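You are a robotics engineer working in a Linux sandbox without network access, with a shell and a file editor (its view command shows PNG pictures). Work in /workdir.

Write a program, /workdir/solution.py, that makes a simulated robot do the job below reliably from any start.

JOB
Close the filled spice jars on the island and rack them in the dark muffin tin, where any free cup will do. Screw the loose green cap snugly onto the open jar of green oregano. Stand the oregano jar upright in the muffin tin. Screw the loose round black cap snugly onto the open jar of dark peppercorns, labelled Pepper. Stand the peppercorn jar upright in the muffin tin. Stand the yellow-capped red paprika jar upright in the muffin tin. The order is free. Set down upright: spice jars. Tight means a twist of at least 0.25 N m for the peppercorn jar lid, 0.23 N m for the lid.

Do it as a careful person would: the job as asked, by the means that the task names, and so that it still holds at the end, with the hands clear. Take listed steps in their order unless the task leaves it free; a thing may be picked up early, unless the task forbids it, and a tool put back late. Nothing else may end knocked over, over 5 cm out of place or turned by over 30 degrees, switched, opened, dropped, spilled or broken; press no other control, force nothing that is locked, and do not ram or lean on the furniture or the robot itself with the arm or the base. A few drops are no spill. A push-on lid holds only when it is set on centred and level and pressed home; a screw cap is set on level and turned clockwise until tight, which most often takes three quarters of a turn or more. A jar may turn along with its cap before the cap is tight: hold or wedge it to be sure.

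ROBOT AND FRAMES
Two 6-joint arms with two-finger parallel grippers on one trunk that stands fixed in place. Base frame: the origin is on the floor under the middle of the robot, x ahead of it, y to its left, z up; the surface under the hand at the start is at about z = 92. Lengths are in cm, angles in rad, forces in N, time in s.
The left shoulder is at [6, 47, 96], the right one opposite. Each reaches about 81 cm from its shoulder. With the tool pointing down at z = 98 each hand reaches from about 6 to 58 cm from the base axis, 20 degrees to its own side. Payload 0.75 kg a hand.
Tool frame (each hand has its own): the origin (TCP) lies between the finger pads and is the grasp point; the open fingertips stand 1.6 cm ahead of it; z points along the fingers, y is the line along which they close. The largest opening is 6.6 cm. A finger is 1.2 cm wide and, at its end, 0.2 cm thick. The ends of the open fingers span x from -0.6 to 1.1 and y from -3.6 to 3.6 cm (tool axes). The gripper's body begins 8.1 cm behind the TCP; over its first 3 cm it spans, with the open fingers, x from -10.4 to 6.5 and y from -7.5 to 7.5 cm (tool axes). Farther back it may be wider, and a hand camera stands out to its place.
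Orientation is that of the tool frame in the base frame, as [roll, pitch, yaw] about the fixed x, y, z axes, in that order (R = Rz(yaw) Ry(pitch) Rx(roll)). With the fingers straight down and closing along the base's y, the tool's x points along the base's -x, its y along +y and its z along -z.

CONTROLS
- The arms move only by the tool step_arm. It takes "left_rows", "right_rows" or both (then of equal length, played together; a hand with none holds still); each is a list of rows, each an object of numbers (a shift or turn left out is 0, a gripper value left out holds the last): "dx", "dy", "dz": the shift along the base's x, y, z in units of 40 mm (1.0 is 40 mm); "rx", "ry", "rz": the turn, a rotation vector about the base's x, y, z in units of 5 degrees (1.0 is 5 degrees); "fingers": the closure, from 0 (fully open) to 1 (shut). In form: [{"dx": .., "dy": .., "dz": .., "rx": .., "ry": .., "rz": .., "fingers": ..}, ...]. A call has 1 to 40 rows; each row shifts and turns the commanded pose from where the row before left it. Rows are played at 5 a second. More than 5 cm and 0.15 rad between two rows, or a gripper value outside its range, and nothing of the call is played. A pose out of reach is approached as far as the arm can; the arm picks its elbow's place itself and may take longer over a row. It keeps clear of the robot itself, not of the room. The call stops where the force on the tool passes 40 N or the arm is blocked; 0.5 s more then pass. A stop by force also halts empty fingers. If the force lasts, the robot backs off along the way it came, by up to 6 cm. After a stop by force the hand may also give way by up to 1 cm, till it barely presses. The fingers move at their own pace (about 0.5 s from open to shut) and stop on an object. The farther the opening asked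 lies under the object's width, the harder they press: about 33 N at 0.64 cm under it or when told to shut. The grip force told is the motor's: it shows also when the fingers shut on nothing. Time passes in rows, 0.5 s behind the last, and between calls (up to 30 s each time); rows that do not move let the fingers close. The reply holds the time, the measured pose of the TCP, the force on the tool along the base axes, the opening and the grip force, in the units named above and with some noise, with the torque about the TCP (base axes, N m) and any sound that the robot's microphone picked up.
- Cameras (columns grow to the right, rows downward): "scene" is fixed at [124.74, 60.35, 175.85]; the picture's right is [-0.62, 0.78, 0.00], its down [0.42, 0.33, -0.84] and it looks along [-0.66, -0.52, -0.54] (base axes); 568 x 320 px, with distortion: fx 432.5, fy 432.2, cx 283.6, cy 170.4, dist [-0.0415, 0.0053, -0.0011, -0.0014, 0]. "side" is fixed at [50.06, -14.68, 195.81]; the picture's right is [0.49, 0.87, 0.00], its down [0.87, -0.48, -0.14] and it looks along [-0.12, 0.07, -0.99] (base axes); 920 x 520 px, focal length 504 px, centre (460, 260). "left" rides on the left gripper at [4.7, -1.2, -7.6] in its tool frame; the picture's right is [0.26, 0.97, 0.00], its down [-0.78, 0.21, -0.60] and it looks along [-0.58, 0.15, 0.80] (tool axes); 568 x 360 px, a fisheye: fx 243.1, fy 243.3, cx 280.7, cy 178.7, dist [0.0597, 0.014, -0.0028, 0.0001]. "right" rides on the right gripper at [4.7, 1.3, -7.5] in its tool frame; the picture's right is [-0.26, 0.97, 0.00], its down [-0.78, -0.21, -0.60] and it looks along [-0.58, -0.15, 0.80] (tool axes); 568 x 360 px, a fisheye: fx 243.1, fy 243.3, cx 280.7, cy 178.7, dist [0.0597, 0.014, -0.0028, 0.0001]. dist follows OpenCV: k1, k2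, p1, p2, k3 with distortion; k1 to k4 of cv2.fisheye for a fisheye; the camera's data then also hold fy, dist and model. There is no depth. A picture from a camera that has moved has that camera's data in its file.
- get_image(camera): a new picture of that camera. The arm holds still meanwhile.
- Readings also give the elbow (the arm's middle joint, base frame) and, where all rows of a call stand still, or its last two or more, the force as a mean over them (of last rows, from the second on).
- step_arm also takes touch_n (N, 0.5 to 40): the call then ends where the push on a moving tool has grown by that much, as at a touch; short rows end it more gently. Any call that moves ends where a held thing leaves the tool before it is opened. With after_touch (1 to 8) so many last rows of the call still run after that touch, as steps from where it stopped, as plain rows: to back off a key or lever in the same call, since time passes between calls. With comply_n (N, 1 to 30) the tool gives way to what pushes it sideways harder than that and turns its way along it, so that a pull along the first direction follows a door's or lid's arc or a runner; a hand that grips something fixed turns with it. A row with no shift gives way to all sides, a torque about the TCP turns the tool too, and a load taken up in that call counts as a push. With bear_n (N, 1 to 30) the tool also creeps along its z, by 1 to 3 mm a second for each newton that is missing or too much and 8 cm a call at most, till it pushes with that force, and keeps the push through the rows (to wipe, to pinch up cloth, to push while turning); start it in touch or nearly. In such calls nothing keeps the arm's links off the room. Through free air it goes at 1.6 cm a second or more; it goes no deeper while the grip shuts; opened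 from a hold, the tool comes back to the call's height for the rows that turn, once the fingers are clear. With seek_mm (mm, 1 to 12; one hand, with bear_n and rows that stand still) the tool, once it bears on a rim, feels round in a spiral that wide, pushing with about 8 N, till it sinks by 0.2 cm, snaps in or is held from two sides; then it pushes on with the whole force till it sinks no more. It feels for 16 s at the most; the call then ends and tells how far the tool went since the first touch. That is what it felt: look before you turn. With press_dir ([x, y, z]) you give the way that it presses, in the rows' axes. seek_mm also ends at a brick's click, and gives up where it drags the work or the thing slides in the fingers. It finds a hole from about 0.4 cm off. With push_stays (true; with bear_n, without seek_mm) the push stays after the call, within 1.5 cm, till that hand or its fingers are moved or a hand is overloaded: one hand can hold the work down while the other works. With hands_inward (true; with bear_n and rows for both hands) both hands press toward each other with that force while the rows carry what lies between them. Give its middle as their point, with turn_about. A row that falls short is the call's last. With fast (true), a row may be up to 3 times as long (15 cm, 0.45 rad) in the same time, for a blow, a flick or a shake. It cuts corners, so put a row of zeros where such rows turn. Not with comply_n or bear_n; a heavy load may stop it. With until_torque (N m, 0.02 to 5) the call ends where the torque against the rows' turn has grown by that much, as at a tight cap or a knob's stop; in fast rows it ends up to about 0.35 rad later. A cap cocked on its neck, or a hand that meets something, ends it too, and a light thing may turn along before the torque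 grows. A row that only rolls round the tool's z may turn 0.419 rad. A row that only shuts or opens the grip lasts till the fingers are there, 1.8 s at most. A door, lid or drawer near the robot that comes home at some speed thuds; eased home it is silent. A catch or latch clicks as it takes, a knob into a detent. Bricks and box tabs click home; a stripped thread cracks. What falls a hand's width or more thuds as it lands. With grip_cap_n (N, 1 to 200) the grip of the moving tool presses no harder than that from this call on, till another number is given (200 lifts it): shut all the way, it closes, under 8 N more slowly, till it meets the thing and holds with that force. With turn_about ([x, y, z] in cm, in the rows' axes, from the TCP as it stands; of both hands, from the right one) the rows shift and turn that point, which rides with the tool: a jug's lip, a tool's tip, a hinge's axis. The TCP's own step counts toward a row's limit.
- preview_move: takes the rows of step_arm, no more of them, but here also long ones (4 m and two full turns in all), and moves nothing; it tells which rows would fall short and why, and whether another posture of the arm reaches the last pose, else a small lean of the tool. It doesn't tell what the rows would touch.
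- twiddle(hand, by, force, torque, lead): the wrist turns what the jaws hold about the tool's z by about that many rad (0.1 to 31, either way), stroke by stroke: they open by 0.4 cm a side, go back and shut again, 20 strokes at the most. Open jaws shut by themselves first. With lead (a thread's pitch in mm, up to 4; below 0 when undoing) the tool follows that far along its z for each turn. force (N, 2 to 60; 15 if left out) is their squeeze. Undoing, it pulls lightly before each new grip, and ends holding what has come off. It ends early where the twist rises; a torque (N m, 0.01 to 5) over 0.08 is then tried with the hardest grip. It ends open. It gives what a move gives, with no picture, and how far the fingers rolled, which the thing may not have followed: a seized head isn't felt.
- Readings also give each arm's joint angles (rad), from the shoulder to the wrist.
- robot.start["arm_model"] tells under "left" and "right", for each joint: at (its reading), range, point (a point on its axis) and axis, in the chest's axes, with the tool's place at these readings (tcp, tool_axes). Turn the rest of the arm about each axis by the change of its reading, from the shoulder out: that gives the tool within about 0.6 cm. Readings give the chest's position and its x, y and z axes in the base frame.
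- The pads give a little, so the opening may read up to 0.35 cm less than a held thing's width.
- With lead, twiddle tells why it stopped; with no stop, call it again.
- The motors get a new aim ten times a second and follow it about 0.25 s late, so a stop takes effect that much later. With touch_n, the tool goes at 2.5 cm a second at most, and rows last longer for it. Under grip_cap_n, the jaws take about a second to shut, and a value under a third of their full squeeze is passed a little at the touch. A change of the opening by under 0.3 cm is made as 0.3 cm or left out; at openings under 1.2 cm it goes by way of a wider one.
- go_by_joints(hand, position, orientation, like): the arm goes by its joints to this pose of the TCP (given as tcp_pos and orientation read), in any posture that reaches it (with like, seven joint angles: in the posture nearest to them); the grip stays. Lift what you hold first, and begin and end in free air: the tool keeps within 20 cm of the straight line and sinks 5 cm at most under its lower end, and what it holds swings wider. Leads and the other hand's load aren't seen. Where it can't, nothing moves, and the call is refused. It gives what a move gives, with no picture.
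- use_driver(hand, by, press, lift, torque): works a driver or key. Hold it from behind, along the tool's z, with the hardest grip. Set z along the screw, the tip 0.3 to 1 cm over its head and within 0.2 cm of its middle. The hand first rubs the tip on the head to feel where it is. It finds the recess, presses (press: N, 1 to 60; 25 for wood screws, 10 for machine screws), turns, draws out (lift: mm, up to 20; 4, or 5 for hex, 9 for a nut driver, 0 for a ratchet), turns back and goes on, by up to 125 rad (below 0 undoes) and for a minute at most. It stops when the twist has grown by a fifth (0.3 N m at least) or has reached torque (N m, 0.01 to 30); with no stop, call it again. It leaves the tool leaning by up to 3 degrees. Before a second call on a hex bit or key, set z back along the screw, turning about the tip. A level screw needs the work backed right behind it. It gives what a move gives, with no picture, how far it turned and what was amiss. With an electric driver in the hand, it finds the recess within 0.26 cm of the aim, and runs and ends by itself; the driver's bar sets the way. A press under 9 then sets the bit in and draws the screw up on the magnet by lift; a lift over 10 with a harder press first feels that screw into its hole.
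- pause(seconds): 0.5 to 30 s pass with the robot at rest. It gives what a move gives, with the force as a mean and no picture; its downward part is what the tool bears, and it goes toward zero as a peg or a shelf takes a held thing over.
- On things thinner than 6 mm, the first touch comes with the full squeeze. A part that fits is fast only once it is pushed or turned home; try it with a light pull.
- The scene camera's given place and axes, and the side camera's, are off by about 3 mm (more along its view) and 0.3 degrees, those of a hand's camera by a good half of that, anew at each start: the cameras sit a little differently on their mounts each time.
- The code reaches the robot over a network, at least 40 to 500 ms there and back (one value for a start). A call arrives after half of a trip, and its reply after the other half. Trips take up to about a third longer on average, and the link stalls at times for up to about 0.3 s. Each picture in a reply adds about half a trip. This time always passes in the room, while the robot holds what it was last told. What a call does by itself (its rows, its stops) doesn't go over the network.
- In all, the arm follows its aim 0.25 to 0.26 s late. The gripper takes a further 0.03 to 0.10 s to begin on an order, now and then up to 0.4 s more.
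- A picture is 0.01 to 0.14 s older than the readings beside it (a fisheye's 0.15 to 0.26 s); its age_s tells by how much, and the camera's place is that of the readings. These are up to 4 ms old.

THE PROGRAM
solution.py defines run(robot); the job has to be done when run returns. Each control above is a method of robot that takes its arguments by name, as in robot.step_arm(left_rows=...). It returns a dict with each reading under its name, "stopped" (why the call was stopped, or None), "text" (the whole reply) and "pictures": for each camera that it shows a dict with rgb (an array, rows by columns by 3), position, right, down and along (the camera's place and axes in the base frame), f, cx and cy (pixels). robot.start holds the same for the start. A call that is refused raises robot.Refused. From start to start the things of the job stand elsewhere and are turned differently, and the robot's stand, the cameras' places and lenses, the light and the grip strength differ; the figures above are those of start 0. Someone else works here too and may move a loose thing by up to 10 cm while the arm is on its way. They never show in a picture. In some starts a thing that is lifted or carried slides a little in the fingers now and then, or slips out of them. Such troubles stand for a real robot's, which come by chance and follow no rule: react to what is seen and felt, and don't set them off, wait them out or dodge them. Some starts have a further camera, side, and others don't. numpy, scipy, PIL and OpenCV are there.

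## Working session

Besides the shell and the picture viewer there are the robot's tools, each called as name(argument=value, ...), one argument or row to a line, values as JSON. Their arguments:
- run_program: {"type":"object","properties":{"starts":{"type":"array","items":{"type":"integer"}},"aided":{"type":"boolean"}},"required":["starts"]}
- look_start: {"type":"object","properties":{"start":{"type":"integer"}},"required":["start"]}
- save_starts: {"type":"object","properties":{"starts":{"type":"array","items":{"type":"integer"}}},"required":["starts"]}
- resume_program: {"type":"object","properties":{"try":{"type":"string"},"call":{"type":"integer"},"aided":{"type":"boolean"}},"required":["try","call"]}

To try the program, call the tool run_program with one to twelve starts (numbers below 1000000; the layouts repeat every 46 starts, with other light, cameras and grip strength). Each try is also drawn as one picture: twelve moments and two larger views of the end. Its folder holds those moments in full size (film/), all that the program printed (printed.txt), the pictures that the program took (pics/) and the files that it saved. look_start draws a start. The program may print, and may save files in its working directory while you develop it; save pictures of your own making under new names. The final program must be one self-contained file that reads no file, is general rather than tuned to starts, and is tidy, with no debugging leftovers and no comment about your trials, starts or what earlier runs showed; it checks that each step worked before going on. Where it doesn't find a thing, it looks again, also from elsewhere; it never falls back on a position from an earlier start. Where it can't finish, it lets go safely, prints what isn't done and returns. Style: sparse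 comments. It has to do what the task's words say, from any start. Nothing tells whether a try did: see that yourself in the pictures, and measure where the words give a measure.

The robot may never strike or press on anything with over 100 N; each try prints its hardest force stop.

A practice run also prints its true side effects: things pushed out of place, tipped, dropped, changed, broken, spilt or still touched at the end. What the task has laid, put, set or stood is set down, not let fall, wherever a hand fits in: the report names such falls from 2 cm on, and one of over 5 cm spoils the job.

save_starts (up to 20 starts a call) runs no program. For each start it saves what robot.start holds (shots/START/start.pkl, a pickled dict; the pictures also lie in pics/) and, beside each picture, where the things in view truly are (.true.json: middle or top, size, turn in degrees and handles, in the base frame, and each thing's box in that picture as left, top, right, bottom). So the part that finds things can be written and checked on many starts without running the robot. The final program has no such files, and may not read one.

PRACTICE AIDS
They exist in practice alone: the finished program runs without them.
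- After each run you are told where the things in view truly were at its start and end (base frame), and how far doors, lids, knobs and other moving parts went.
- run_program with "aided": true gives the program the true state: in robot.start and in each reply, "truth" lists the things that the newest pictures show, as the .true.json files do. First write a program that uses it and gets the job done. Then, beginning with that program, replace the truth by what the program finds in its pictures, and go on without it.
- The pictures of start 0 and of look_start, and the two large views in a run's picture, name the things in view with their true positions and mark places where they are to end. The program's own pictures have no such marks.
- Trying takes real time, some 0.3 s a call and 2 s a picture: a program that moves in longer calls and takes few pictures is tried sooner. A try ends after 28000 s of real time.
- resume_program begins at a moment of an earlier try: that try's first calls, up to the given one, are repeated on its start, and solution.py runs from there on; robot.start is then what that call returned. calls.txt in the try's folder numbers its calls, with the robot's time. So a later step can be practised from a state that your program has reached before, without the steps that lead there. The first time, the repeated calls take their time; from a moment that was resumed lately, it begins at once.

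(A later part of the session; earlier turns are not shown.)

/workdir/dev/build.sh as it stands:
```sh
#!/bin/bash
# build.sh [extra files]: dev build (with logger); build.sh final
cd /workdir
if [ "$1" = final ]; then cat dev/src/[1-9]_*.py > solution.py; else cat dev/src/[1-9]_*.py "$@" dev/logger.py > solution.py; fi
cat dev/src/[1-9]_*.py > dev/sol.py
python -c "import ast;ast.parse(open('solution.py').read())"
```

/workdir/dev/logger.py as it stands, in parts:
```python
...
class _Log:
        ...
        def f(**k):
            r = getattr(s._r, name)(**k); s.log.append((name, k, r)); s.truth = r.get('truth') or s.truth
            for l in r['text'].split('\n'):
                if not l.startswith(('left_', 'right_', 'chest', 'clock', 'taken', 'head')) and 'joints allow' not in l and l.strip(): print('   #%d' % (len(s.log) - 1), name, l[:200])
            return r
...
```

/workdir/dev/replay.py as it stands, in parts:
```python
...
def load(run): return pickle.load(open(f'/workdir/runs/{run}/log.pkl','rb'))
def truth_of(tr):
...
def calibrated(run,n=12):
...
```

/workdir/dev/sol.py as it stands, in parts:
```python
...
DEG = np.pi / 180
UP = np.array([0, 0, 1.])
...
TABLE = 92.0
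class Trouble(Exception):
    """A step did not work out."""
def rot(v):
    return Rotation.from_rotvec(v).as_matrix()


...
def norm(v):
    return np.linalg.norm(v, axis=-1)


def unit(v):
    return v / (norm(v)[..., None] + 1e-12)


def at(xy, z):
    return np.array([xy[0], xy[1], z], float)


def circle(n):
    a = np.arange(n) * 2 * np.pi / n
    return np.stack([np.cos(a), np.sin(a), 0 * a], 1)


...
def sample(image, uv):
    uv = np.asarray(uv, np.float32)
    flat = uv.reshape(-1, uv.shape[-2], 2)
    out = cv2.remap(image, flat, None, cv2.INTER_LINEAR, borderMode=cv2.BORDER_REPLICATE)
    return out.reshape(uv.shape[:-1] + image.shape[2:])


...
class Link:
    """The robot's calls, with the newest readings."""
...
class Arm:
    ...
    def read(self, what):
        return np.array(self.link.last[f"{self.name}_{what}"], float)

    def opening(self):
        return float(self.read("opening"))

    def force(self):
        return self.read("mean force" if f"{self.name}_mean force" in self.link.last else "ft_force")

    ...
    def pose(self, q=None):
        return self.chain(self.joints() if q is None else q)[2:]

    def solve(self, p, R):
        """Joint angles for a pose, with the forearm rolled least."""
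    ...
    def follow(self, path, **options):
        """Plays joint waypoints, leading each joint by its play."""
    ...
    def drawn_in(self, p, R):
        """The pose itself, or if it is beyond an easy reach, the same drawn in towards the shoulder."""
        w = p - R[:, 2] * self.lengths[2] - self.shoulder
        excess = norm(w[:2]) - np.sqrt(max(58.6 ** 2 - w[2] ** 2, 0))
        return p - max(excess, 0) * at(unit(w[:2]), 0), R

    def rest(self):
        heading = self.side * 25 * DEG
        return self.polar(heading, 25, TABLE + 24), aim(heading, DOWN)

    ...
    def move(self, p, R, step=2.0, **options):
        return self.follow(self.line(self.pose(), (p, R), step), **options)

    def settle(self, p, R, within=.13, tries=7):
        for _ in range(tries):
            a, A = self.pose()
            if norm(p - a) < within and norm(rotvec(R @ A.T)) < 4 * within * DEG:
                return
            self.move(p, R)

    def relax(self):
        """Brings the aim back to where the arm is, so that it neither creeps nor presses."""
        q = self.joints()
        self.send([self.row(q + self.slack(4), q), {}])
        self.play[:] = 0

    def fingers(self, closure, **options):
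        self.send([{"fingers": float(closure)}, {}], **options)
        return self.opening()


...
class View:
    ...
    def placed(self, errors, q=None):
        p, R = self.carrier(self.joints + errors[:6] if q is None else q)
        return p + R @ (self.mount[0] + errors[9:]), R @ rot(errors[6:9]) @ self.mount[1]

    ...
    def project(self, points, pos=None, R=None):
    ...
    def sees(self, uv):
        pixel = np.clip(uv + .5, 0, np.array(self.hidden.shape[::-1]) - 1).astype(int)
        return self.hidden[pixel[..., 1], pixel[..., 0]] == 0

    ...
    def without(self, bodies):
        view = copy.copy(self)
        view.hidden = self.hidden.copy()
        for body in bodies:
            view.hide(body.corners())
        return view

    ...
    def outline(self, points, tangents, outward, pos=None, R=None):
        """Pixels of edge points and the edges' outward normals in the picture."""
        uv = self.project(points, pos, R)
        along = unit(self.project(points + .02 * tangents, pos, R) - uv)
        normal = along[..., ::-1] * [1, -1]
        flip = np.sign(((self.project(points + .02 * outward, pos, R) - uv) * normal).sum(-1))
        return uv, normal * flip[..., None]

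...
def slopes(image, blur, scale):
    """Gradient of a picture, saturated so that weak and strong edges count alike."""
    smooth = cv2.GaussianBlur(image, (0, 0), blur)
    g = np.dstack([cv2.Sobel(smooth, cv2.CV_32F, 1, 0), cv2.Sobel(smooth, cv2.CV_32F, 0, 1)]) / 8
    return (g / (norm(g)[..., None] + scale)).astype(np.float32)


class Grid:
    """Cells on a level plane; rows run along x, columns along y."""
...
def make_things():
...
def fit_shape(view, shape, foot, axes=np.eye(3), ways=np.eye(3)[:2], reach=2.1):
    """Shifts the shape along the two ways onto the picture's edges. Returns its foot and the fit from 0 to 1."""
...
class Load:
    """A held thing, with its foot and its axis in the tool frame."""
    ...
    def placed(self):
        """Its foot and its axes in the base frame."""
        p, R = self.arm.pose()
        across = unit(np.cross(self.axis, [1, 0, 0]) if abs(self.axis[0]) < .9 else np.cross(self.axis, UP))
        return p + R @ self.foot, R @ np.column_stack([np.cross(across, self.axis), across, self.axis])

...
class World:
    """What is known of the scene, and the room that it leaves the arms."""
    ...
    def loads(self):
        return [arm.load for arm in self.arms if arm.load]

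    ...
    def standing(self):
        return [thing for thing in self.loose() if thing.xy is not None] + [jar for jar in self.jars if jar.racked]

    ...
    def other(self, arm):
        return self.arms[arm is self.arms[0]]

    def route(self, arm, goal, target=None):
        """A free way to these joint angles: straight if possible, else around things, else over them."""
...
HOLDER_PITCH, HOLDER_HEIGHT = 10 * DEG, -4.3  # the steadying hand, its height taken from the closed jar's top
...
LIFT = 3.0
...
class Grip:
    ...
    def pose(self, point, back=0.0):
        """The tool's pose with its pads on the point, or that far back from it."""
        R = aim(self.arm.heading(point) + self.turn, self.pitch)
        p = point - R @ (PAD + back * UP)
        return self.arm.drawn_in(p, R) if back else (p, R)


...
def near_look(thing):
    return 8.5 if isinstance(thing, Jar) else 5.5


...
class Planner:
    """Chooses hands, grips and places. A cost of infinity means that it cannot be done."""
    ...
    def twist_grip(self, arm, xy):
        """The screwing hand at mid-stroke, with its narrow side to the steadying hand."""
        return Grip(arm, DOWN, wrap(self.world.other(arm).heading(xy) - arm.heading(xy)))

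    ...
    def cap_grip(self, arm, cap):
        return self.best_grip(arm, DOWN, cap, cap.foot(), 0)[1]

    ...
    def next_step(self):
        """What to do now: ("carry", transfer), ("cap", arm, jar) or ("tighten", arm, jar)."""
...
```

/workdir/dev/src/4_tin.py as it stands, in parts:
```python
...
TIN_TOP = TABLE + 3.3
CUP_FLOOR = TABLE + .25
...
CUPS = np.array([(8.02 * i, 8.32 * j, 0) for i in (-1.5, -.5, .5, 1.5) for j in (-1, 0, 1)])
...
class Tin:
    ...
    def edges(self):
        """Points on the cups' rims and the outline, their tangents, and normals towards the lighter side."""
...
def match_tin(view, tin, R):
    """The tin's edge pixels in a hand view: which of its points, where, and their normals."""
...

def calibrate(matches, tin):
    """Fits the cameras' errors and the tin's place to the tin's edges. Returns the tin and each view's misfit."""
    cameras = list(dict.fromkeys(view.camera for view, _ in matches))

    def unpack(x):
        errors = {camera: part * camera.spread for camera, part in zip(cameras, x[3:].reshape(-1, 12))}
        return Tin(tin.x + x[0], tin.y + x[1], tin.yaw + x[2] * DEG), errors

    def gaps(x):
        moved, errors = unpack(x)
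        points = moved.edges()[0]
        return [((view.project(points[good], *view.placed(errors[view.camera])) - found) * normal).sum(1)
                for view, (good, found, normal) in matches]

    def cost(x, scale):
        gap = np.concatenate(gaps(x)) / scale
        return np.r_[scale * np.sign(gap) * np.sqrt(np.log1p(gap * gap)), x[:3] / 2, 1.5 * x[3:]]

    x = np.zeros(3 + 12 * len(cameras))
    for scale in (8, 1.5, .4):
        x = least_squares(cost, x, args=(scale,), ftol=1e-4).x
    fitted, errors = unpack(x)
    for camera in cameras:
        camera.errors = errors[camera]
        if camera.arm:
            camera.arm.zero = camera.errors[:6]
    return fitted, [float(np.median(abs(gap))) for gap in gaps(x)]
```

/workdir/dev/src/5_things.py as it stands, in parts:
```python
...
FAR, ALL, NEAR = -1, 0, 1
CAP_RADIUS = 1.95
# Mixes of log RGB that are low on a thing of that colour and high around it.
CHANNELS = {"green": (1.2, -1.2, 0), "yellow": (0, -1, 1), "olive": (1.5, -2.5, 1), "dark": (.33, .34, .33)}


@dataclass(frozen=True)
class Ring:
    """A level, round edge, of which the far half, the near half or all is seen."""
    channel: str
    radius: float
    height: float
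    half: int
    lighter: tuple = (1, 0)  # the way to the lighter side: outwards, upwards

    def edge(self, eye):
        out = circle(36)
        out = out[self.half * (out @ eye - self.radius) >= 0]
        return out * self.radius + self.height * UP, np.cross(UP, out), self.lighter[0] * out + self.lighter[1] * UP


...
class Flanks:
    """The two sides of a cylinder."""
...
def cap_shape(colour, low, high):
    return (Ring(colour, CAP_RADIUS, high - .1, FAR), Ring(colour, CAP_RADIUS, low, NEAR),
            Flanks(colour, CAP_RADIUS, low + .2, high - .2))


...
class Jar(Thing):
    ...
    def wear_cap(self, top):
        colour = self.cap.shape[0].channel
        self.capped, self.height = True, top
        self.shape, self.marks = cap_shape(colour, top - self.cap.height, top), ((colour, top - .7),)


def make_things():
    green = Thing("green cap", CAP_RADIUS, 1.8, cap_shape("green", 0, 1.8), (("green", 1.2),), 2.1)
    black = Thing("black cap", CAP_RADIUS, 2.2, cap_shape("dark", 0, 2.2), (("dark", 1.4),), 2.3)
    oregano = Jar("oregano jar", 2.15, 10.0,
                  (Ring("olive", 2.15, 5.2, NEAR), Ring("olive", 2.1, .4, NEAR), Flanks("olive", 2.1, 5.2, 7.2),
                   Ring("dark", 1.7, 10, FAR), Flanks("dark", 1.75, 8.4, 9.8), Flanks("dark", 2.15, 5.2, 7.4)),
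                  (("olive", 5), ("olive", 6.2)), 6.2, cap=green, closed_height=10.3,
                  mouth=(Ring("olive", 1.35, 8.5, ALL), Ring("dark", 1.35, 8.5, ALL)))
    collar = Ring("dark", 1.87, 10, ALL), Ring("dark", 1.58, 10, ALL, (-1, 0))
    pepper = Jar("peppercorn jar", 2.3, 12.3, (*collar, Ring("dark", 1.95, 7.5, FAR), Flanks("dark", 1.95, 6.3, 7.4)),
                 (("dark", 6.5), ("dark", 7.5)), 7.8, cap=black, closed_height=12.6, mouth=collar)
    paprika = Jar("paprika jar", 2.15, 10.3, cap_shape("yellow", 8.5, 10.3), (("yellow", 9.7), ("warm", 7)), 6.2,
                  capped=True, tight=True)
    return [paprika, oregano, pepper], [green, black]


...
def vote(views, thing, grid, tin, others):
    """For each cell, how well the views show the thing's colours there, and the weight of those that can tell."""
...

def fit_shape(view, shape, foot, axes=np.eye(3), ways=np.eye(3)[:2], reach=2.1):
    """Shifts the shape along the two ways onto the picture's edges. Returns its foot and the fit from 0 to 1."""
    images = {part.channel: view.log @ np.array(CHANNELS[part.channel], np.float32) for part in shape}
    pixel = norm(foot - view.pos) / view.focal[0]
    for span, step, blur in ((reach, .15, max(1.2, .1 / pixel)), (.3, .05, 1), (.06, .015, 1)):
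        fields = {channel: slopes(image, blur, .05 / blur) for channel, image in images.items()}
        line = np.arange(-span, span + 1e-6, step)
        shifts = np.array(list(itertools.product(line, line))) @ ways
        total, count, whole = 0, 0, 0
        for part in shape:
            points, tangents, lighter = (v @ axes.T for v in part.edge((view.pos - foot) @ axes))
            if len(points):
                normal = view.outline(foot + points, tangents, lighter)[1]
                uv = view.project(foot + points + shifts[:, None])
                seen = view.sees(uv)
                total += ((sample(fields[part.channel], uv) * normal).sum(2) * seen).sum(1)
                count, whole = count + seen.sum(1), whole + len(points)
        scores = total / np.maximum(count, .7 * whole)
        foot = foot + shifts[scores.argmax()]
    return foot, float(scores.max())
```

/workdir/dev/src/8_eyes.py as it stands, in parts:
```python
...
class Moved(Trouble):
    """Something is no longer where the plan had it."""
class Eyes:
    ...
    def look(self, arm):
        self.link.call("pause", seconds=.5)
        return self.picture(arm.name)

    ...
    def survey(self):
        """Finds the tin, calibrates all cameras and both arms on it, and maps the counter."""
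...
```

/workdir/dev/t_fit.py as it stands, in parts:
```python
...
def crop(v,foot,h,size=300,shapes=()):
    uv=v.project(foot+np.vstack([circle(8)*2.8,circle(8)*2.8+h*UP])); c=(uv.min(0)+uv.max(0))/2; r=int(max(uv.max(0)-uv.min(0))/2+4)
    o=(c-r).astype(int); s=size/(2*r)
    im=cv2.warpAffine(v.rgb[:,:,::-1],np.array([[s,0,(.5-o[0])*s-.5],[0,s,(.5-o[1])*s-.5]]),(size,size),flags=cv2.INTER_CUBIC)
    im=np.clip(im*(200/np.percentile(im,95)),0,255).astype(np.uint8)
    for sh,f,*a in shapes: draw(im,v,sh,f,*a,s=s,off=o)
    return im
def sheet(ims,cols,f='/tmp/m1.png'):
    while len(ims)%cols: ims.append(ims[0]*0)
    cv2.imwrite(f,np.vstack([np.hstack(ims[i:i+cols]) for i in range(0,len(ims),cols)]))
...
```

```bash
cd /workdir; python - <<'EOF'
p='/workdir/dev/src/5_things.py'; s=open(p).read()
s=s.replace('''    return (Ring(colour, CAP_RADIUS, high - .1, FAR), Ring(colour, CAP_RADIUS, low, NEAR),
            Flanks(colour, CAP_RADIUS, low + .2, high - .2))''','''    radius = 1.94 if colour == "dark" else 1.87
    return Ring(colour, radius, high - .08, FAR), Ring(colour, radius, low, NEAR), Flanks(colour, radius, low + .2, high - .2)''')
a=s.index('                  (Ring("olive", 2.15, 5.2'); b=s.index('                  (("olive", 5)')
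s=s[:a]+'''                  (Ring("olive", 2.15, 5.78, NEAR), Ring("dark", 2.15, 5.78, NEAR), Ring("olive", 2.05, .1, NEAR),
                   Flanks("olive", 2.1, 5.8, 7.4), Flanks("dark", 2.15, 5.8, 7.4), Flanks("dark", 1.72, 8.6, 9.8),
                   Ring("dark", 1.42, 10, ALL, (-1, 0))),
'''+s[b:]
s=s.replace('mouth=(Ring("olive", 1.35, 8.5, ALL), Ring("dark", 1.35, 8.5, ALL))','mouth=(Ring("olive", 1.33, 8.1, ALL), Ring("dark", 1.33, 8.1, ALL))')
s=s.replace('collar = Ring("dark", 1.87, 10, ALL), Ring("dark", 1.58, 10, ALL, (-1, 0))','collar = Ring("dark", 1.9, 9.95, ALL), Ring("dark", 1.57, 9.95, ALL, (-1, 0))')
s=s.replace('Ring("dark", 1.95, 7.5, FAR), Flanks("dark", 1.95, 6.3, 7.4)','Ring("dark", 1.8, 7.5, FAR), Flanks("dark", 1.9, 6.5, 7.3)')
s=s.replace('cap_shape("yellow", 8.5, 10.3)','cap_shape("yellow", 8.45, 10.3)')
open(p,'w').write(s)
EOF
dev/build.sh; rm -f /tmp/m1.png;  python dev/t_fit.py ore,pep 013_start0 013_start5 013_start12 013_start21; python -c "
import cv2; im=cv2.imread('/tmp/m1.png'); h,w=im.shape[:2]; import numpy as np
T=[im[r*360:(r+1)*360,c*360:(c+1)*360] for r in range(h//360) for c in range(w//360)]
T=[cv2.resize(t,(250,250),interpolation=cv2.INTER_AREA) for t in T]
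cv2.imwrite('/tmp/m1.png',np.vstack([np.hstack(T[i:i+6]) for i in range(0,len(T),6)]))"
```

```text
013_start0 60 oregano jar [0.  0.3] 0.50
013_start0 63 oregano jar [0.07 0.18] 0.36
013_start0 66 oregano jar [-0.03  0.3 ] 0.69
013_start0 70 peppercorn jar [-0.03  0.38] 0.62
013_start0 73 peppercorn jar [0.   0.38] 0.62
013_start0 76 peppercorn jar [-0.28 -0.19] 0.31
013_start5 60 oregano jar [-0.22  0.28] 0.53
013_start5 63 oregano jar [-0.28  0.35] 0.50
013_start5 66 oregano jar [-0.25  0.31] 0.75
013_start5 70 peppercorn jar [-0.08 -0.  ] 0.72
013_start5 73 peppercorn jar [-0.01 -0.09] 0.74
013_start5 77 peppercorn jar [0.3 0.5] 0.47
013_start12 60 oregano jar [-0.88  1.  ] 0.54
013_start12 63 oregano jar [-0.85  0.88] 0.63
013_start12 66 oregano jar [-0.93  0.96] 0.68
013_start12 70 peppercorn jar [-0.75  0.65] 0.37
013_start12 73 peppercorn jar [-0.71  0.63] 0.36
013_start12 76 peppercorn jar [-0.65  0.65] 0.41
013_start21 60 oregano jar [ 0.72 -0.24] 0.56
013_start21 63 oregano jar [ 0.72 -0.19] 0.61
013_start21 66 oregano jar [ 0.75 -0.15] 0.70
013_start21 70 peppercorn jar [ 0.78 -0.33] 0.48
013_start21 73 peppercorn jar [ 0.72 -0.24] 0.57
013_start21 76 peppercorn jar [ 0.7  -0.13] 0.39
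```

View /tmp/m1.png

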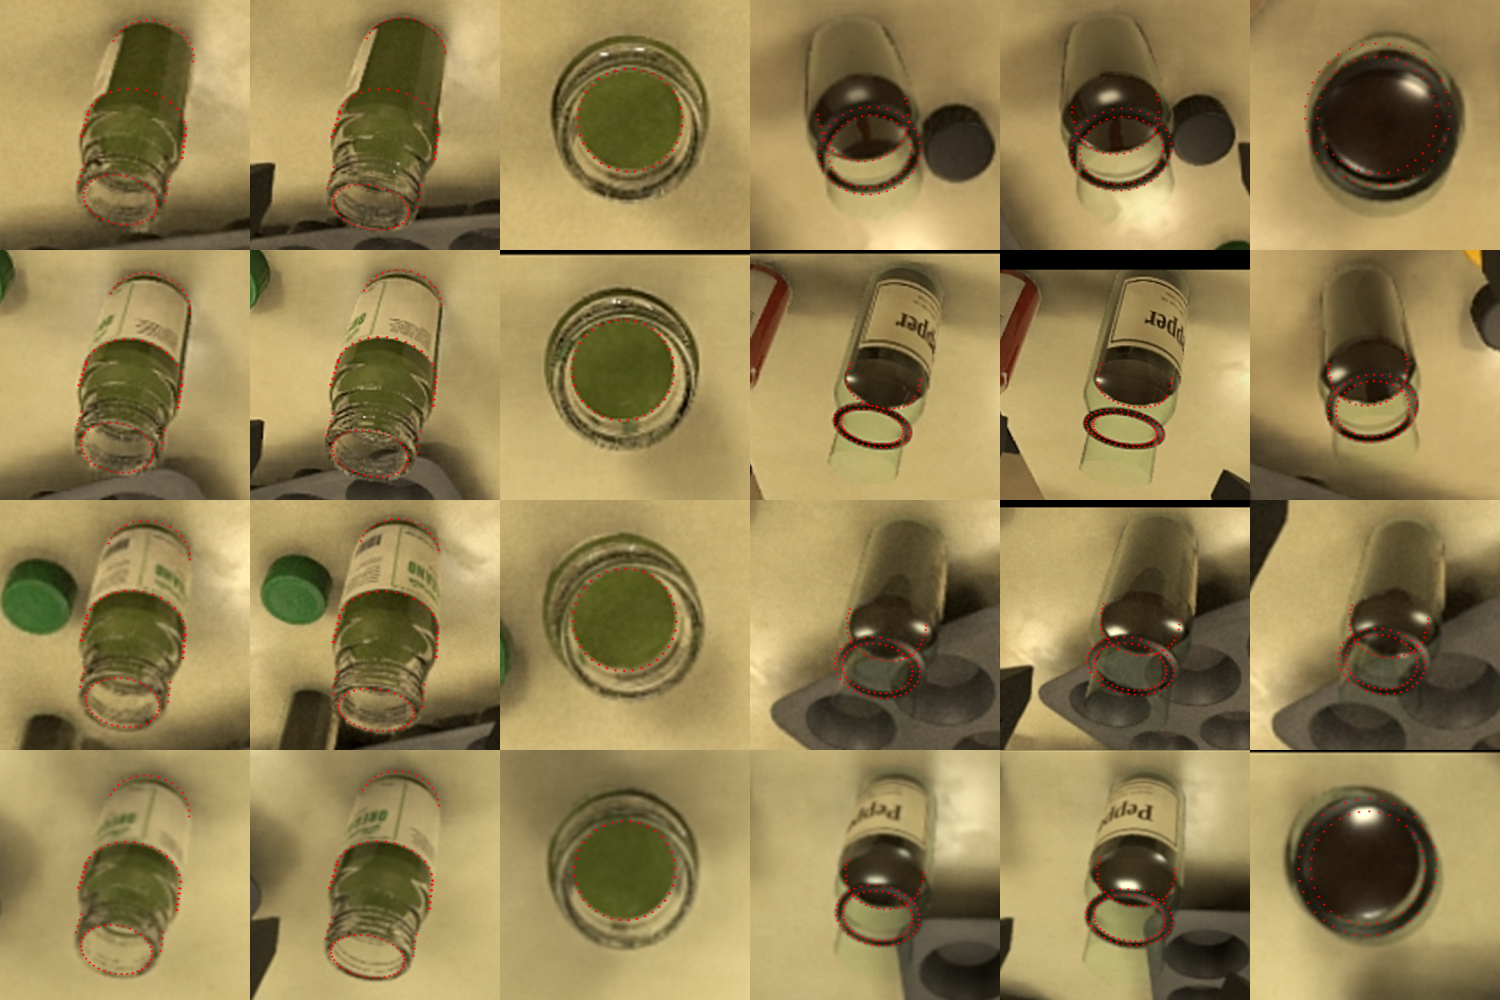

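```bash
cd /workdir; cat > dev/t_pep.py <<'EOF'
from t_fit import *
ims=[]; R=np.arange(1.0,2.7,.025); H=np.arange(5,13,.05); MM={NEAR:0,FAR:0}
for run in sys.argv[1:]:
    L,tin,arms,cams,V=calibrated(run); notes=pickle.load(open(f'runs/{run}/notes.pkl','rb')); jars,caps=make_things(); TH={t.name:t for t in jars+caps}; T=truth_of(L[0][2]['truth'])
    off=tin.xy-T['tin']['centre'][:2]; dy=(tin.yaw-T['tin']['turn']*DEG+np.pi/2)%np.pi-np.pi/2 if 'turn' in T['tin'] else 0
    i,n,xy=[x for x in notes if x[1][:3]=='bla'][1]; f=fit_shape(V[i],TH[n].shape,at(xy,TABLE))[0]; off=f[:2]-T['bla']['centre'][:2]
    if '12' in run: off=np.array([-.58,1.02])
    foot=at(T['pep']['centre'][:2]+off,TABLE)
    for i,n,xy in [x for x in notes if x[1][:3]=='pep'][1:]:
        v=V[i]; print(run,i,v.name,V[[x for x in notes if x[1][:3]=='bla'][1][0]].name,v.pos-foot)
        ims.append(crop(v,foot+6*UP,6.3,400,[(TH[n].mouth,foot)]))
        F=slopes(v.grey,1,.12)
        for half in MM:
            out=circle(36); e=unit((v.pos-foot)*[1,1,0]); out=out[half*(out@e)>=-.01]
            P=foot+out[None,None]*R[None,:,None,None]+H[:,None,None,None]*UP
            uv,n=v.outline(P,np.cross(UP,out),out+0*P); MM[half]=MM[half]+((sample(F,uv)*n).sum(-1)*v.sees(uv)).mean(-1)/8
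for half,M in MM.items():
    for sg in (1,-1):
        A=sg*M; mx=(A==ndimage.maximum_filter(A,(13,9)))&(A>.1); print(half,sg,[('r%.2f h%.2f %.2f'%(R[j],H[i],A[i,j])) for i,j in sorted(zip(*np.nonzero(mx)),key=lambda k:-A[k])[:6]])
sheet(ims,4)
EOF
rm /tmp/m1.png; python dev/t_pep.py 013_start0 013_start5 013_start12 013_start21; python -c "
import pickle; L=pickle.load(open('runs/013_start0/log.pkl','rb')); print([t for t in L[0][2]['truth'] if 'pepper' in t['name']])"
```

```text
013_start0 73 right left [-2.38 -8.97 23.72]
013_start0 76 right left [-3.06 -0.97 26.48]
013_start5 73 left left [-0.19 14.73 17.54]
013_start5 77 right left [-9.03 -9.6  25.66]
013_start12 73 left right [-8.79  8.16 19.95]
013_start12 76 left right [-10.35  10.09  26.03]
013_start21 73 left left [-11.92   3.49  20.31]
013_start21 76 left left [-2.03 -1.1  26.17]
1 1 ['r2.10 h7.85 0.38', 'r2.07 h6.70 0.32', 'r2.02 h10.05 0.30', 'r1.32 h5.50 0.25', 'r1.37 h6.00 0.25', 'r2.05 h6.10 0.25']
1 -1 ['r1.72 h10.15 0.12', 'r1.20 h10.05 0.11']
-1 1 ['r1.97 h10.15 0.49', 'r2.22 h7.20 0.38', 'r1.50 h7.85 0.29', 'r1.00 h8.90 0.23', 'r1.10 h11.30 0.21', 'r2.42 h8.05 0.20']
-1 -1 ['r1.65 h10.00 0.35', 'r1.10 h10.35 0.31']
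[{'name': 'peppercorn jar', 'centre': [38.6, -15.5, 98.1], 'size': [4.6, 4.6, 12.3], 'yaw': 143.0, 'tilt': 0, 'foot_top_z': [92.0, 104.3]}, {'name': 'peppercorn jar lid', 'centre': [35.0, -9.0, 93.1], 'size': [3.9, 3.9, 2.2], 'yaw': -90.0, 'tilt': 0, 'foot_top_z': [92.0, 94.2]}]
```

View /tmp/m1.png

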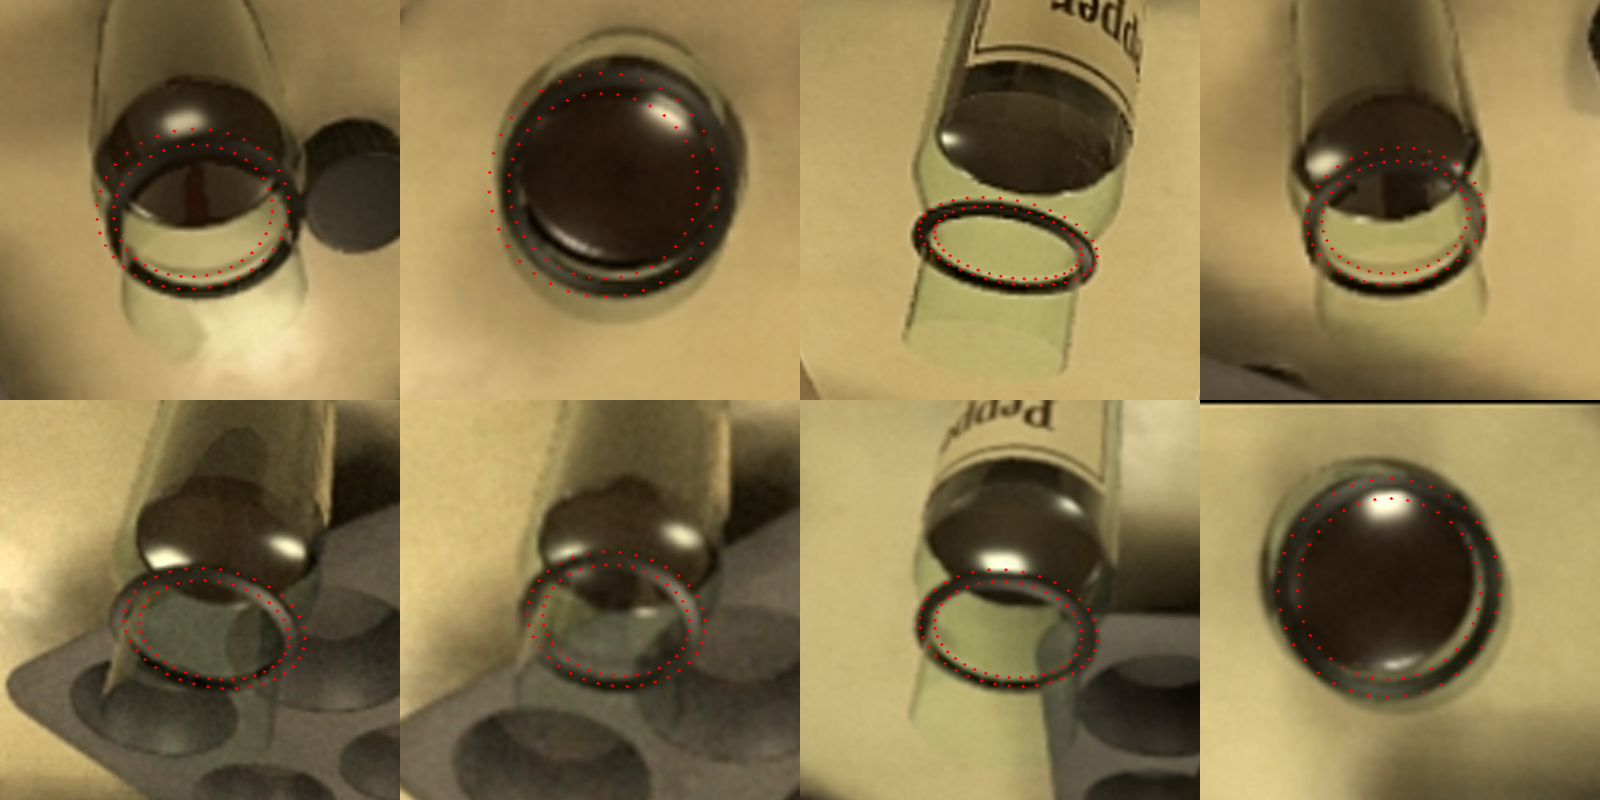

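```bash
cd /workdir; python - <<'EOF'
p='/workdir/dev/src/5_things.py'; s=open(p).read()
s=s.replace('''"dark": (.33, .34, .33)}''','''"grey": (.33, .34, .33),
            "dark": (.14, .14, .14)}''')
a=s.index('    lighter: tuple = (1, 0)'); b=s.index('@dataclass(frozen=True)\nclass Flanks')
s=s[:a]+'''    lighter: int = 1  # outside or inside
    tube: float = 0  # radius of its cross-section

    def edge(self, eye):
        out = circle(36)
        out = out[self.half * (out @ eye - self.radius) >= 0]
        points, tangents = out * self.radius + self.height * UP, np.cross(UP, out)
        lighter = self.lighter * unit(np.cross(tangents, eye - points)) * np.sign(eye[2] - self.height)
        return points + self.tube * lighter, tangents, lighter


'''+s[b:]
a=s.index('                  (Ring("olive", 2.15, 5.78'); b=s.index('                  (("olive", 5)')
s=s[:a]+s[a:b].replace('"dark"','"grey"').replace("(-1, 0)","-1")+s[b:]
s=s.replace('Ring("dark", 1.33, 8.1, ALL)','Ring("grey", 1.33, 8.1, ALL)')
a=s.index('    collar = '); b=s.index('    paprika = Jar(')
s=s[:a]+'''    collar = Ring("dark", 1.81, 10.1, ALL, 1, .16), Ring("dark", 1.81, 10.1, ALL, -1, .16)
    pepper = Jar("peppercorn jar", 2.3, 12.3, (*collar, Flanks("dark", 2.03, 6.5, 7.6)), (("dark", 6.5), ("dark", 7.5)),
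                 7.8, cap=black, closed_height=12.6,
                 mouth=(collar[0], replace(collar[1], half=FAR), Ring("dark", 2.05, 7.5, NEAR)))
'''+s[b:]
open(p,'w').write(s)
EOF
dev/build.sh; rm -f /tmp/m1.png;  python dev/t_fit.py ore,gre,bla,pap 013_start0 013_start5 013_start12 013_start21 | awk '{printf "%s %s %s %s %s %s %s| ", $2,$3,$5,$6,$7,$8,$9} NR%9==0{print ""}'; python dev/t_fit.py pep 013_start0 013_start5 013_start12 013_start21
```

```text
53 paprika [-0.21 0.15] 0.78  | 56 paprika [-0.26 0.17] 0.75  | 60 oregano [0. 0.3] 0.50  | 63 oregano [0.07 0.18] 0.36  | 66 oregano [-0.03 0.3 ] 0.69 | 80 green [0. 0.2] 0.70  | 83 green [-0.03 0.23] 0.67  | 87 black [0.09 0.03] 0.77  | 90 black [ 0.14 -0.04] 0.72 | 
53 paprika [0.37 0.34] 0.81  | 56 paprika [0.4 0.51] 0.83  | 60 oregano [-0.22 0.28] 0.53  | 63 oregano [-0.28 0.35] 0.50  | 66 oregano [-0.25 0.31] 0.75  | 81 green [-0.16 0.27] 0.73  | 84 green [-0.18 0.26] 0.69  | 88 black [0. 0.23] 0.70  | 91 black [0. 0.21] 0.71  | 
53 paprika [0.02 1.13] 0.77  | 56 paprika [-0.3 1.1] 0.76  | 60 oregano [-0.88 1. ] 0.54 | 63 oregano [-0.85 0.88] 0.63  | 66 oregano [-0.93 0.96] 0.68  | 80 green [-0.95 0.86] 0.73  | 83 green [-0.92 0.91] 0.72  | 87 black [-0.73 0.78] 0.70  | 90 black [-0.73 0.78] 0.67  | 
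53 paprika [ 0.59 -0.19] 0.76 | 56 paprika [ 0.62 -0.19] 0.77 | 60 oregano [ 0.72 -0.24] 0.56 | 63 oregano [ 0.72 -0.19] 0.61 | 66 oregano [ 0.75 -0.15] 0.70 | 80 green [ 0.72 -0.2 ] 0.70| 83 green [ 0.69 -0.24] 0.63 | 87 black [ 0.7 -0.22] 0.66 | 90 black [ 0.7 -0.19] 0.64 | 
013_start0 70 peppercorn jar [-0.03  0.05] 0.38
013_start0 73 peppercorn jar [-0.03  0.07] 0.41
013_start0 76 peppercorn jar [-0.08  0.15] 0.36
013_start5 70 peppercorn jar [-0.07  0.18] 0.70
013_start5 73 peppercorn jar [-0.05  0.15] 0.72
013_start5 77 peppercorn jar [0.14 0.26] 0.48
013_start12 70 peppercorn jar [-0.78  1.23] 0.26
013_start12 73 peppercorn jar [-0.81  1.16] 0.31
013_start12 76 peppercorn jar [-0.66  1.15] 0.27
013_start21 70 peppercorn jar [ 0.54 -0.15] 0.40
013_start21 73 peppercorn jar [ 0.55 -0.19] 0.49
013_start21 76 peppercorn jar [ 0.65 -0.22] 0.48
```

View /tmp/m1.png

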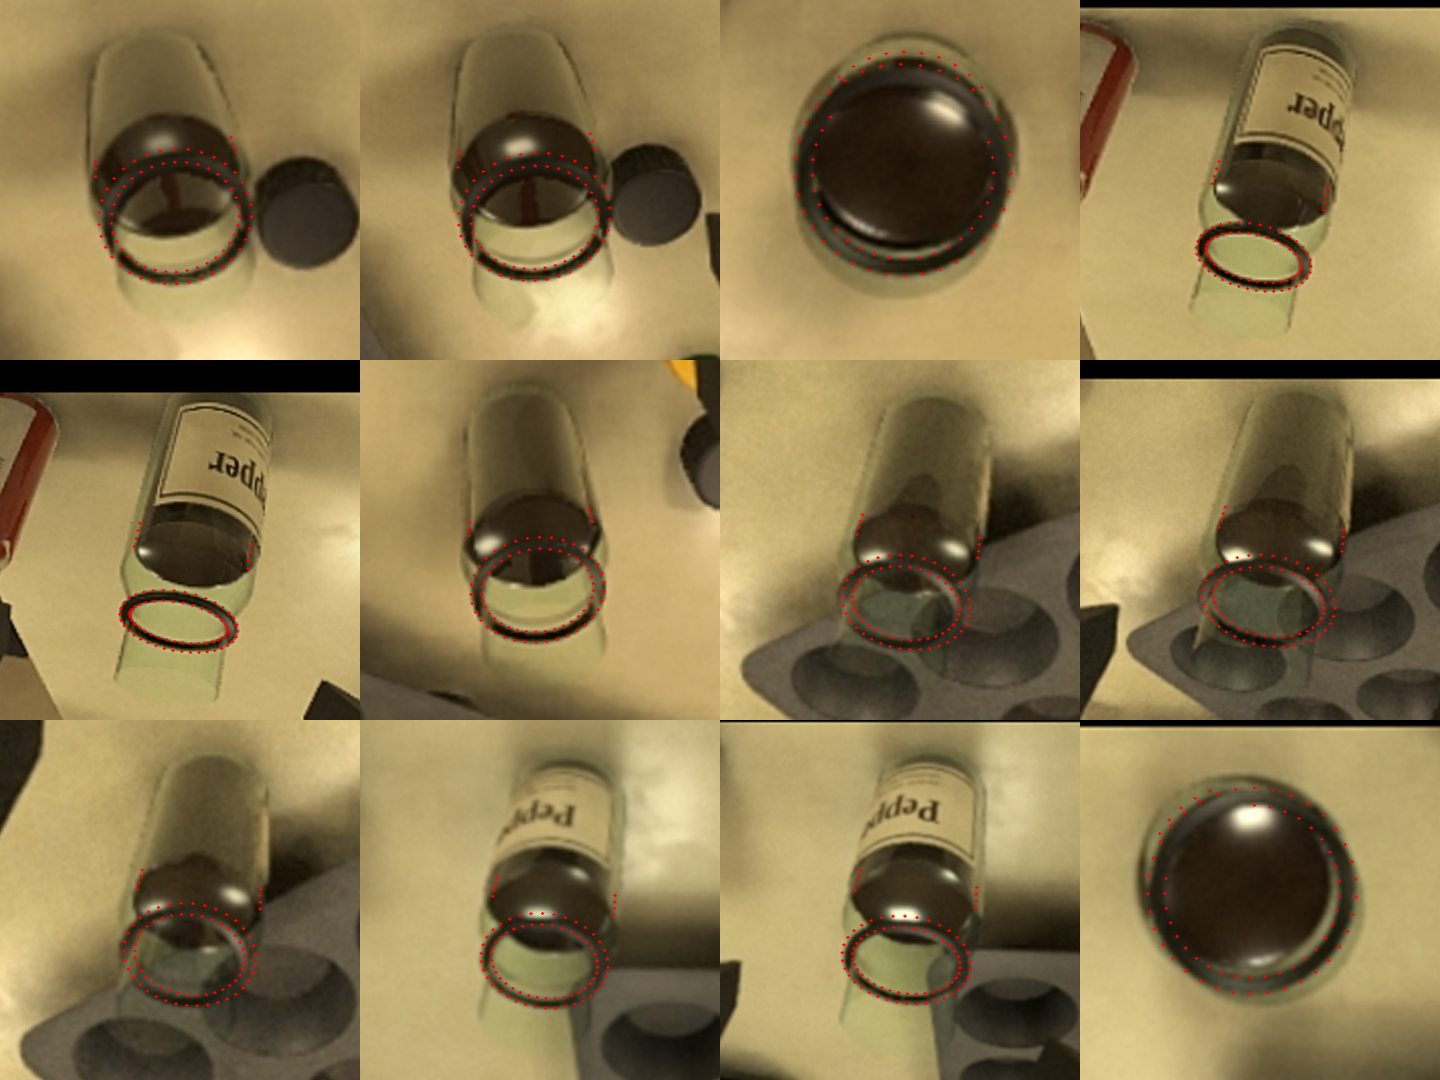

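```bash
cd /workdir; python - <<'EOF'
p='/workdir/dev/src/5_things.py'; s=open(p).read()
s=s.replace('Ring("dark", 1.81, 10.1, ALL, 1, .16), Ring("dark", 1.81, 10.1, ALL, -1, .16)','Ring("dark", 1.8, 10.05, ALL, 1, .14), Ring("dark", 1.8, 10.05, ALL, -1, .14)')
s=s.replace('''def fit_shape(''','''def shows(view, thing, foot):
    """How well the view shows the thing's colours at that place, or None if it cannot tell."""
    points = np.vstack([foot + height * UP + .6 * circle(6) for _, height in thing.marks])
    uv = view.project(points)
    if view.colours is None or view.sees(uv).mean() < .7:
        return None
    shades = [sample(view.colours[colour], part) for (colour, _), part in zip(thing.marks, uv.reshape(-1, 6, 2))]
    return float(np.mean(shades))


def fit_shape(''')
open(p,'w').write(s)
p='/workdir/dev/src/4_tin.py'; s=open(p).read()
s=s.replace('''def calibrate(''','''def refit_tin(view, tin):
    """The tin as this calibrated view has it, or None if it is not about there."""
    match = match_tin(view, tin, view.R)
    if match is None:
        return None
    good, found, normal = match

    def moved(x):
        return Tin(tin.x + x[0], tin.y + x[1], tin.yaw + x[2] * DEG)

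    def misfit(x):
        return np.r_[((view.project(moved(x).edges()[0][good] + x[3] * UP) - found) * normal).sum(1), 3 * x[3]]

    return moved(least_squares(misfit, np.zeros(4), loss="soft_l1", f_scale=.5).x)


def calibrate(''')
open(p,'w').write(s)
p='/workdir/dev/src/8_eyes.py'; s=open(p).read()
s=s.rstrip('\n')+'''

    def clear_view(self, view, thing):
        """The view without whatever stands before the thing."""
        nearer = [t for t in self.world.standing() if norm(t.xy - view.pos[:2]) < norm(thing.xy - view.pos[:2])]
        return view.without(nearer + self.world.loads())

    def locate(self, view, thing):
        """Corrects the thing's place from a close view. Returns by how much."""
        others = [t for t in self.world.standing() if t is not thing]
        grid = Grid(thing.xy - 12, thing.xy + 12, .4)
        votes = vote([view], thing, grid, self.world.tin, others + self.world.loads())[0]
        view, best = self.clear_view(view, thing), (.13, None)
        for trust, xy in ((1.25, thing.xy), (1, grid.best(votes)[0])):
            foot, fit = fit_shape(view, thing.shape, at(xy, thing.base))
            if all(norm(foot[:2] - other.xy) > 2.5 for other in others):
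                best = max(best, (trust * fit * (shows(view, thing, foot) or 0), foot[:2]), key=lambda pair: pair[0])
        if best[1] is None:
            raise Moved(f"the {thing.name} is not where it was")
        shift, thing.xy = norm(best[1] - thing.xy), best[1]
        return shift

    def measure_cap(self, view, load):
        """Corrects where the cap sits between the fingers."""
        foot, axes = load.placed()
        p, R = load.arm.pose()
        foot, fit = fit_shape(view, load.thing.shape, foot, axes, R.T[:2], .6)
        load.foot = (foot - p) @ R
        return fit


'''
open(p,'w').write(s)
EOF
cat > dev/src/9_job.py <<'EOF'
# ---------------------------------------------------------------- the job

TIGHT = .42  # N m


class Job:
    def __init__(self, robot):
        self.link = Link(robot)
        self.arms = [Arm(self.link, name) for name in ("left", "right")]
        self.world = World(self.arms)
        self.eyes = Eyes(self.link, self.world)
        self.planner = Planner(self.world)

    def check(self, arm, stopped=None):
        if arm.load and arm.opening() < 2 * arm.load.thing.radius - 1.2:
            thing, arm.load = arm.load.thing, None
            raise Moved(f"the {thing.name} slipped out of the {arm.name} hand")
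        if stopped:
            raise Trouble(f"the {arm.name} arm was stopped: {stopped}")

    def travel(self, arm, pose, target=None):
        self.check(arm, arm.follow(self.world.route(arm, arm.solve(*pose), target)))

    def approach(self, grip, thing, height):
        """Comes up to the thing, looking twice on the way, and ends with the open pads around it."""
        arm = grip.arm
        afar = replace(grip, pitch=max(grip.pitch, 40 * DEG))
        self.travel(arm, afar.pose(thing.foot() + height * UP, 15), thing)
        self.eyes.locate(self.eyes.look(arm), thing)
        for _ in range(3):
            self.travel(arm, grip.pose(thing.foot() + height * UP, near_look(thing)), thing)
            if self.eyes.locate(self.eyes.look(arm), thing) < 1:
                break
        else:
            raise Moved(f"the {thing.name} cannot be made out")
        point = thing.foot() + height * UP
        arm.settle(*grip.pose(point, near_look(thing) / 2), within=.3)
        self.check(arm, arm.move(*grip.pose(point), step=1))
        arm.settle(*grip.pose(point))

    def grasp(self, arm, thing):
        if abs(arm.fingers(1) - (2 * thing.radius - .15)) > .6:
            raise Moved(f"the {arm.name} hand missed the {thing.name}")

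    def pick(self, grip, thing):
        arm = grip.arm
        self.approach(grip, thing, thing.grip_height)
        self.grasp(arm, thing)
        p, R = arm.pose()
        foot = thing.foot() - R[:, 1] * ((thing.foot() + thing.grip_height * UP - p) @ R[:, 1])
        arm.load = Load(thing, (foot - p) @ R, UP @ R, arm)
        self.check(arm, arm.move(*arm.drawn_in(p + LIFT * UP, R), step=1))

    def upright(self, grip, foot):
        """The pose that stands the held thing on that point."""
        load, R = grip.arm.load, grip.pose(foot)[1]
        R = rot(np.cross(R @ load.axis, UP)) @ R
        return foot - R @ load.foot, R

    def lower(self, arm, p, R):
        """Lowers the tool towards p, and on, till its load bears on something."""
        self.check(arm, arm.move(p + .7 * UP, R, step=.6))
        for _ in range(6):
            z = arm.pose()[0][2]
            self.check(arm, arm.move(at(p, z - .7), R, step=.35))
            if z - arm.pose()[0][2] < .2:
                return
        raise Trouble(f"the {arm.load.thing.name} found no footing")

    def withdraw(self, arm, back, closure=0.0):
        """Opens the hand and draws it back along its fingers."""
        arm.relax()
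        arm.fingers(closure)
        arm.load = None
        p, R = arm.pose()
        arm.move(*arm.drawn_in(p - back * R[:, 2] + .5 * UP, R), step=1.2)
        if closure:
            arm.fingers(0)

    def place(self, grip, xy, cup):
        arm, world, thing = grip.arm, self.world, grip.arm.load.thing
        floor, hover = (TABLE, TABLE + 2) if cup is None else (CUP_FLOOR, TIN_TOP + 2)
        self.travel(arm, self.upright(grip, at(xy, hover)))
        if cup is not None:
            tin = refit_tin(self.eyes.look(arm).without(world.standing() + world.loads()), world.tin)
            if tin is None:
                raise Moved("the muffin tin is not where it was")
            world.tin, xy = tin, tin.place(CUPS[cup])[:2]
        arm.settle(*self.upright(grip, at(xy, hover)), within=.2)
        self.lower(arm, *self.upright(grip, at(xy, floor)))
        foot = arm.load.placed()[0]
        if foot[2] > floor + 2.2:
            raise Trouble(f"the {thing.name} does not go down")
        thing.xy, thing.base = foot[:2], floor
        if cup is not None:
            thing.racked = True
        self.withdraw(arm, near_look(thing))

    def carry(self, plan):
        self.pick(plan.take, plan.thing)
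        self.place(plan.give, plan.xy, plan.cup)

    def cap(self, arm, jar):
        """Sets the loose cap on the jar's neck."""
        cap = jar.cap
        self.pick(self.planner.cap_grip(arm, cap), cap)
        grip = self.planner.twist_grip(arm, jar.xy)
        for _ in range(4):
            R = grip.pose(jar.foot())[1]
            self.travel(arm, arm.drawn_in(jar.foot() + (jar.height + 6.5) * UP - R @ [3, -1.2 * arm.side, 0], R))
            view = self.eyes.look(arm)
            self.eyes.measure_cap(view, arm.load)
            foot, fit = fit_shape(view.without([arm.load]), jar.mouth, jar.foot())
            jar.xy = foot[:2]
            p, R = self.upright(grip, jar.foot() + jar.height * UP)
            arm.settle(p + UP, R, within=.08, tries=10)
            self.lower(arm, p, R)
            depth = p[2] - arm.pose()[0][2]
            print("seat", fit, depth)
            if depth > .5:
                break
            arm.relax()
            arm.move(p + 2 * UP, R, step=.7)
        else:
            raise Trouble(f"the {cap.name} does not go onto the {jar.name}")
        jar.wear_cap(jar.closed_height)
        self.withdraw(arm, 6)

    def tighten(self, arm, jar):
        holder = self.world.other(arm)
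        self.approach(Grip(holder, HOLDER_PITCH, 0), jar, jar.closed_height + HOLDER_HEIGHT)
        self.grasp(holder, jar)
        holder.relax()
        self.twist(arm, jar)
        self.withdraw(arm, 7)
        self.travel(arm, arm.rest())
        self.withdraw(holder, 8)

    def twist(self, arm, jar):
        jar.tight = True

    def step(self):
        action, *args = self.planner.next_step()
        getattr(self, action)(*args)
        for arm in self.arms:
            if norm(arm.pose()[0] - arm.rest()[0]) > 4:
                self.travel(arm, arm.rest())

    def work(self):
        self.eyes.survey()
        while not all(jar.racked for jar in self.world.jars):
            self.step()


def run(robot):
    Job(robot).work()
EOF
cat > dev/trace.py <<'EOF'


def tstr(*keys):
    return ' '.join('%s(%.1f,%.1f,%.1f y%d t%s)' % (t['name'][:3] + t['name'][-3:], *t['centre'], t['yaw'], t.get('tilt')) for t in LOG.truth or [] if any(k in t['name'] for k in keys or ('lid', 'jar')))
def ncall(): return len(LOG.log) - 1 + OFFSET
OFFSET = 0
def _wrap(cls, name, after):
    f = getattr(cls, name)
    def g(self, *a, **k):
        r = f(self, *a, **k); after(self, r, *a, **k); return r
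    setattr(cls, name, g)
def save_state(job):
    import pickle
    rb = job.link.robot; job.link.robot = None; pickle.dump(job, open('state%d.pkl' % ncall(), 'wb')); job.link.robot = rb
def load_state(robot, run, n):
    global OFFSET
    import pickle
    class U(pickle.Unpickler):
        def find_class(s, m, c): return globals()[c] if c in globals() and not m.startswith(('numpy', 'builtins', 'scipy')) else super().find_class(m, c)
    job = U(open('/workdir/runs/%s/state%d.pkl' % (run, n), 'rb')).load(); job.link.robot = robot; OFFSET = n; return job
def _step(self, r):
    a = r[1]
    print('#%d %.0fs' % (ncall(), self.world.arms[0].link.last['clock']), r[0], (a.thing.name, a.take.arm.name, round(a.take.pitch / DEG), round(a.take.turn / DEG), a.xy, a.cup) if r[0] == 'carry' else (a.name, r[2].name))
_wrap(Planner, 'next_step', _step)
def _surv(self, r):
    import pickle
    pickle.dump(({n: c.errors for n, c in self.cameras.items()}, (self.world.tin.x, self.world.tin.y, self.world.tin.yaw)), open('cal.pkl', 'wb'))
_wrap(Eyes, 'survey', _surv)
_ostep = Job.step
def _jstep(self): save_state(self); _ostep(self)
Job.step = _jstep
EOF
cat > dev/x_a.py <<'EOF'
_wrap(Eyes, 'locate', lambda s, r, v, t: print('  loc#%d' % ncall(), t.name[:3], t.xy, '%.2f' % r))
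_wrap(Job, 'grasp', lambda s, r, a, t: print('  grasp', a.opening(), a.pose()[0]))
_wrap(Job, 'lower', lambda s, r, a, p, R: print('  lower', a.pose()[0] - p, a.force()))
_wrap(Eyes, 'measure_cap', lambda s, r, v, l: print('  cap', l.foot, '%.2f' % r))
_o=Job.twist
def _tw(self, arm, jar):
    save_state(self); print('twist at', ncall()); raise Trouble('stop')
Job.twist=_tw
EOF
dev/build.sh dev/trace.py dev/x_a.py
```

```text
(no output)
```

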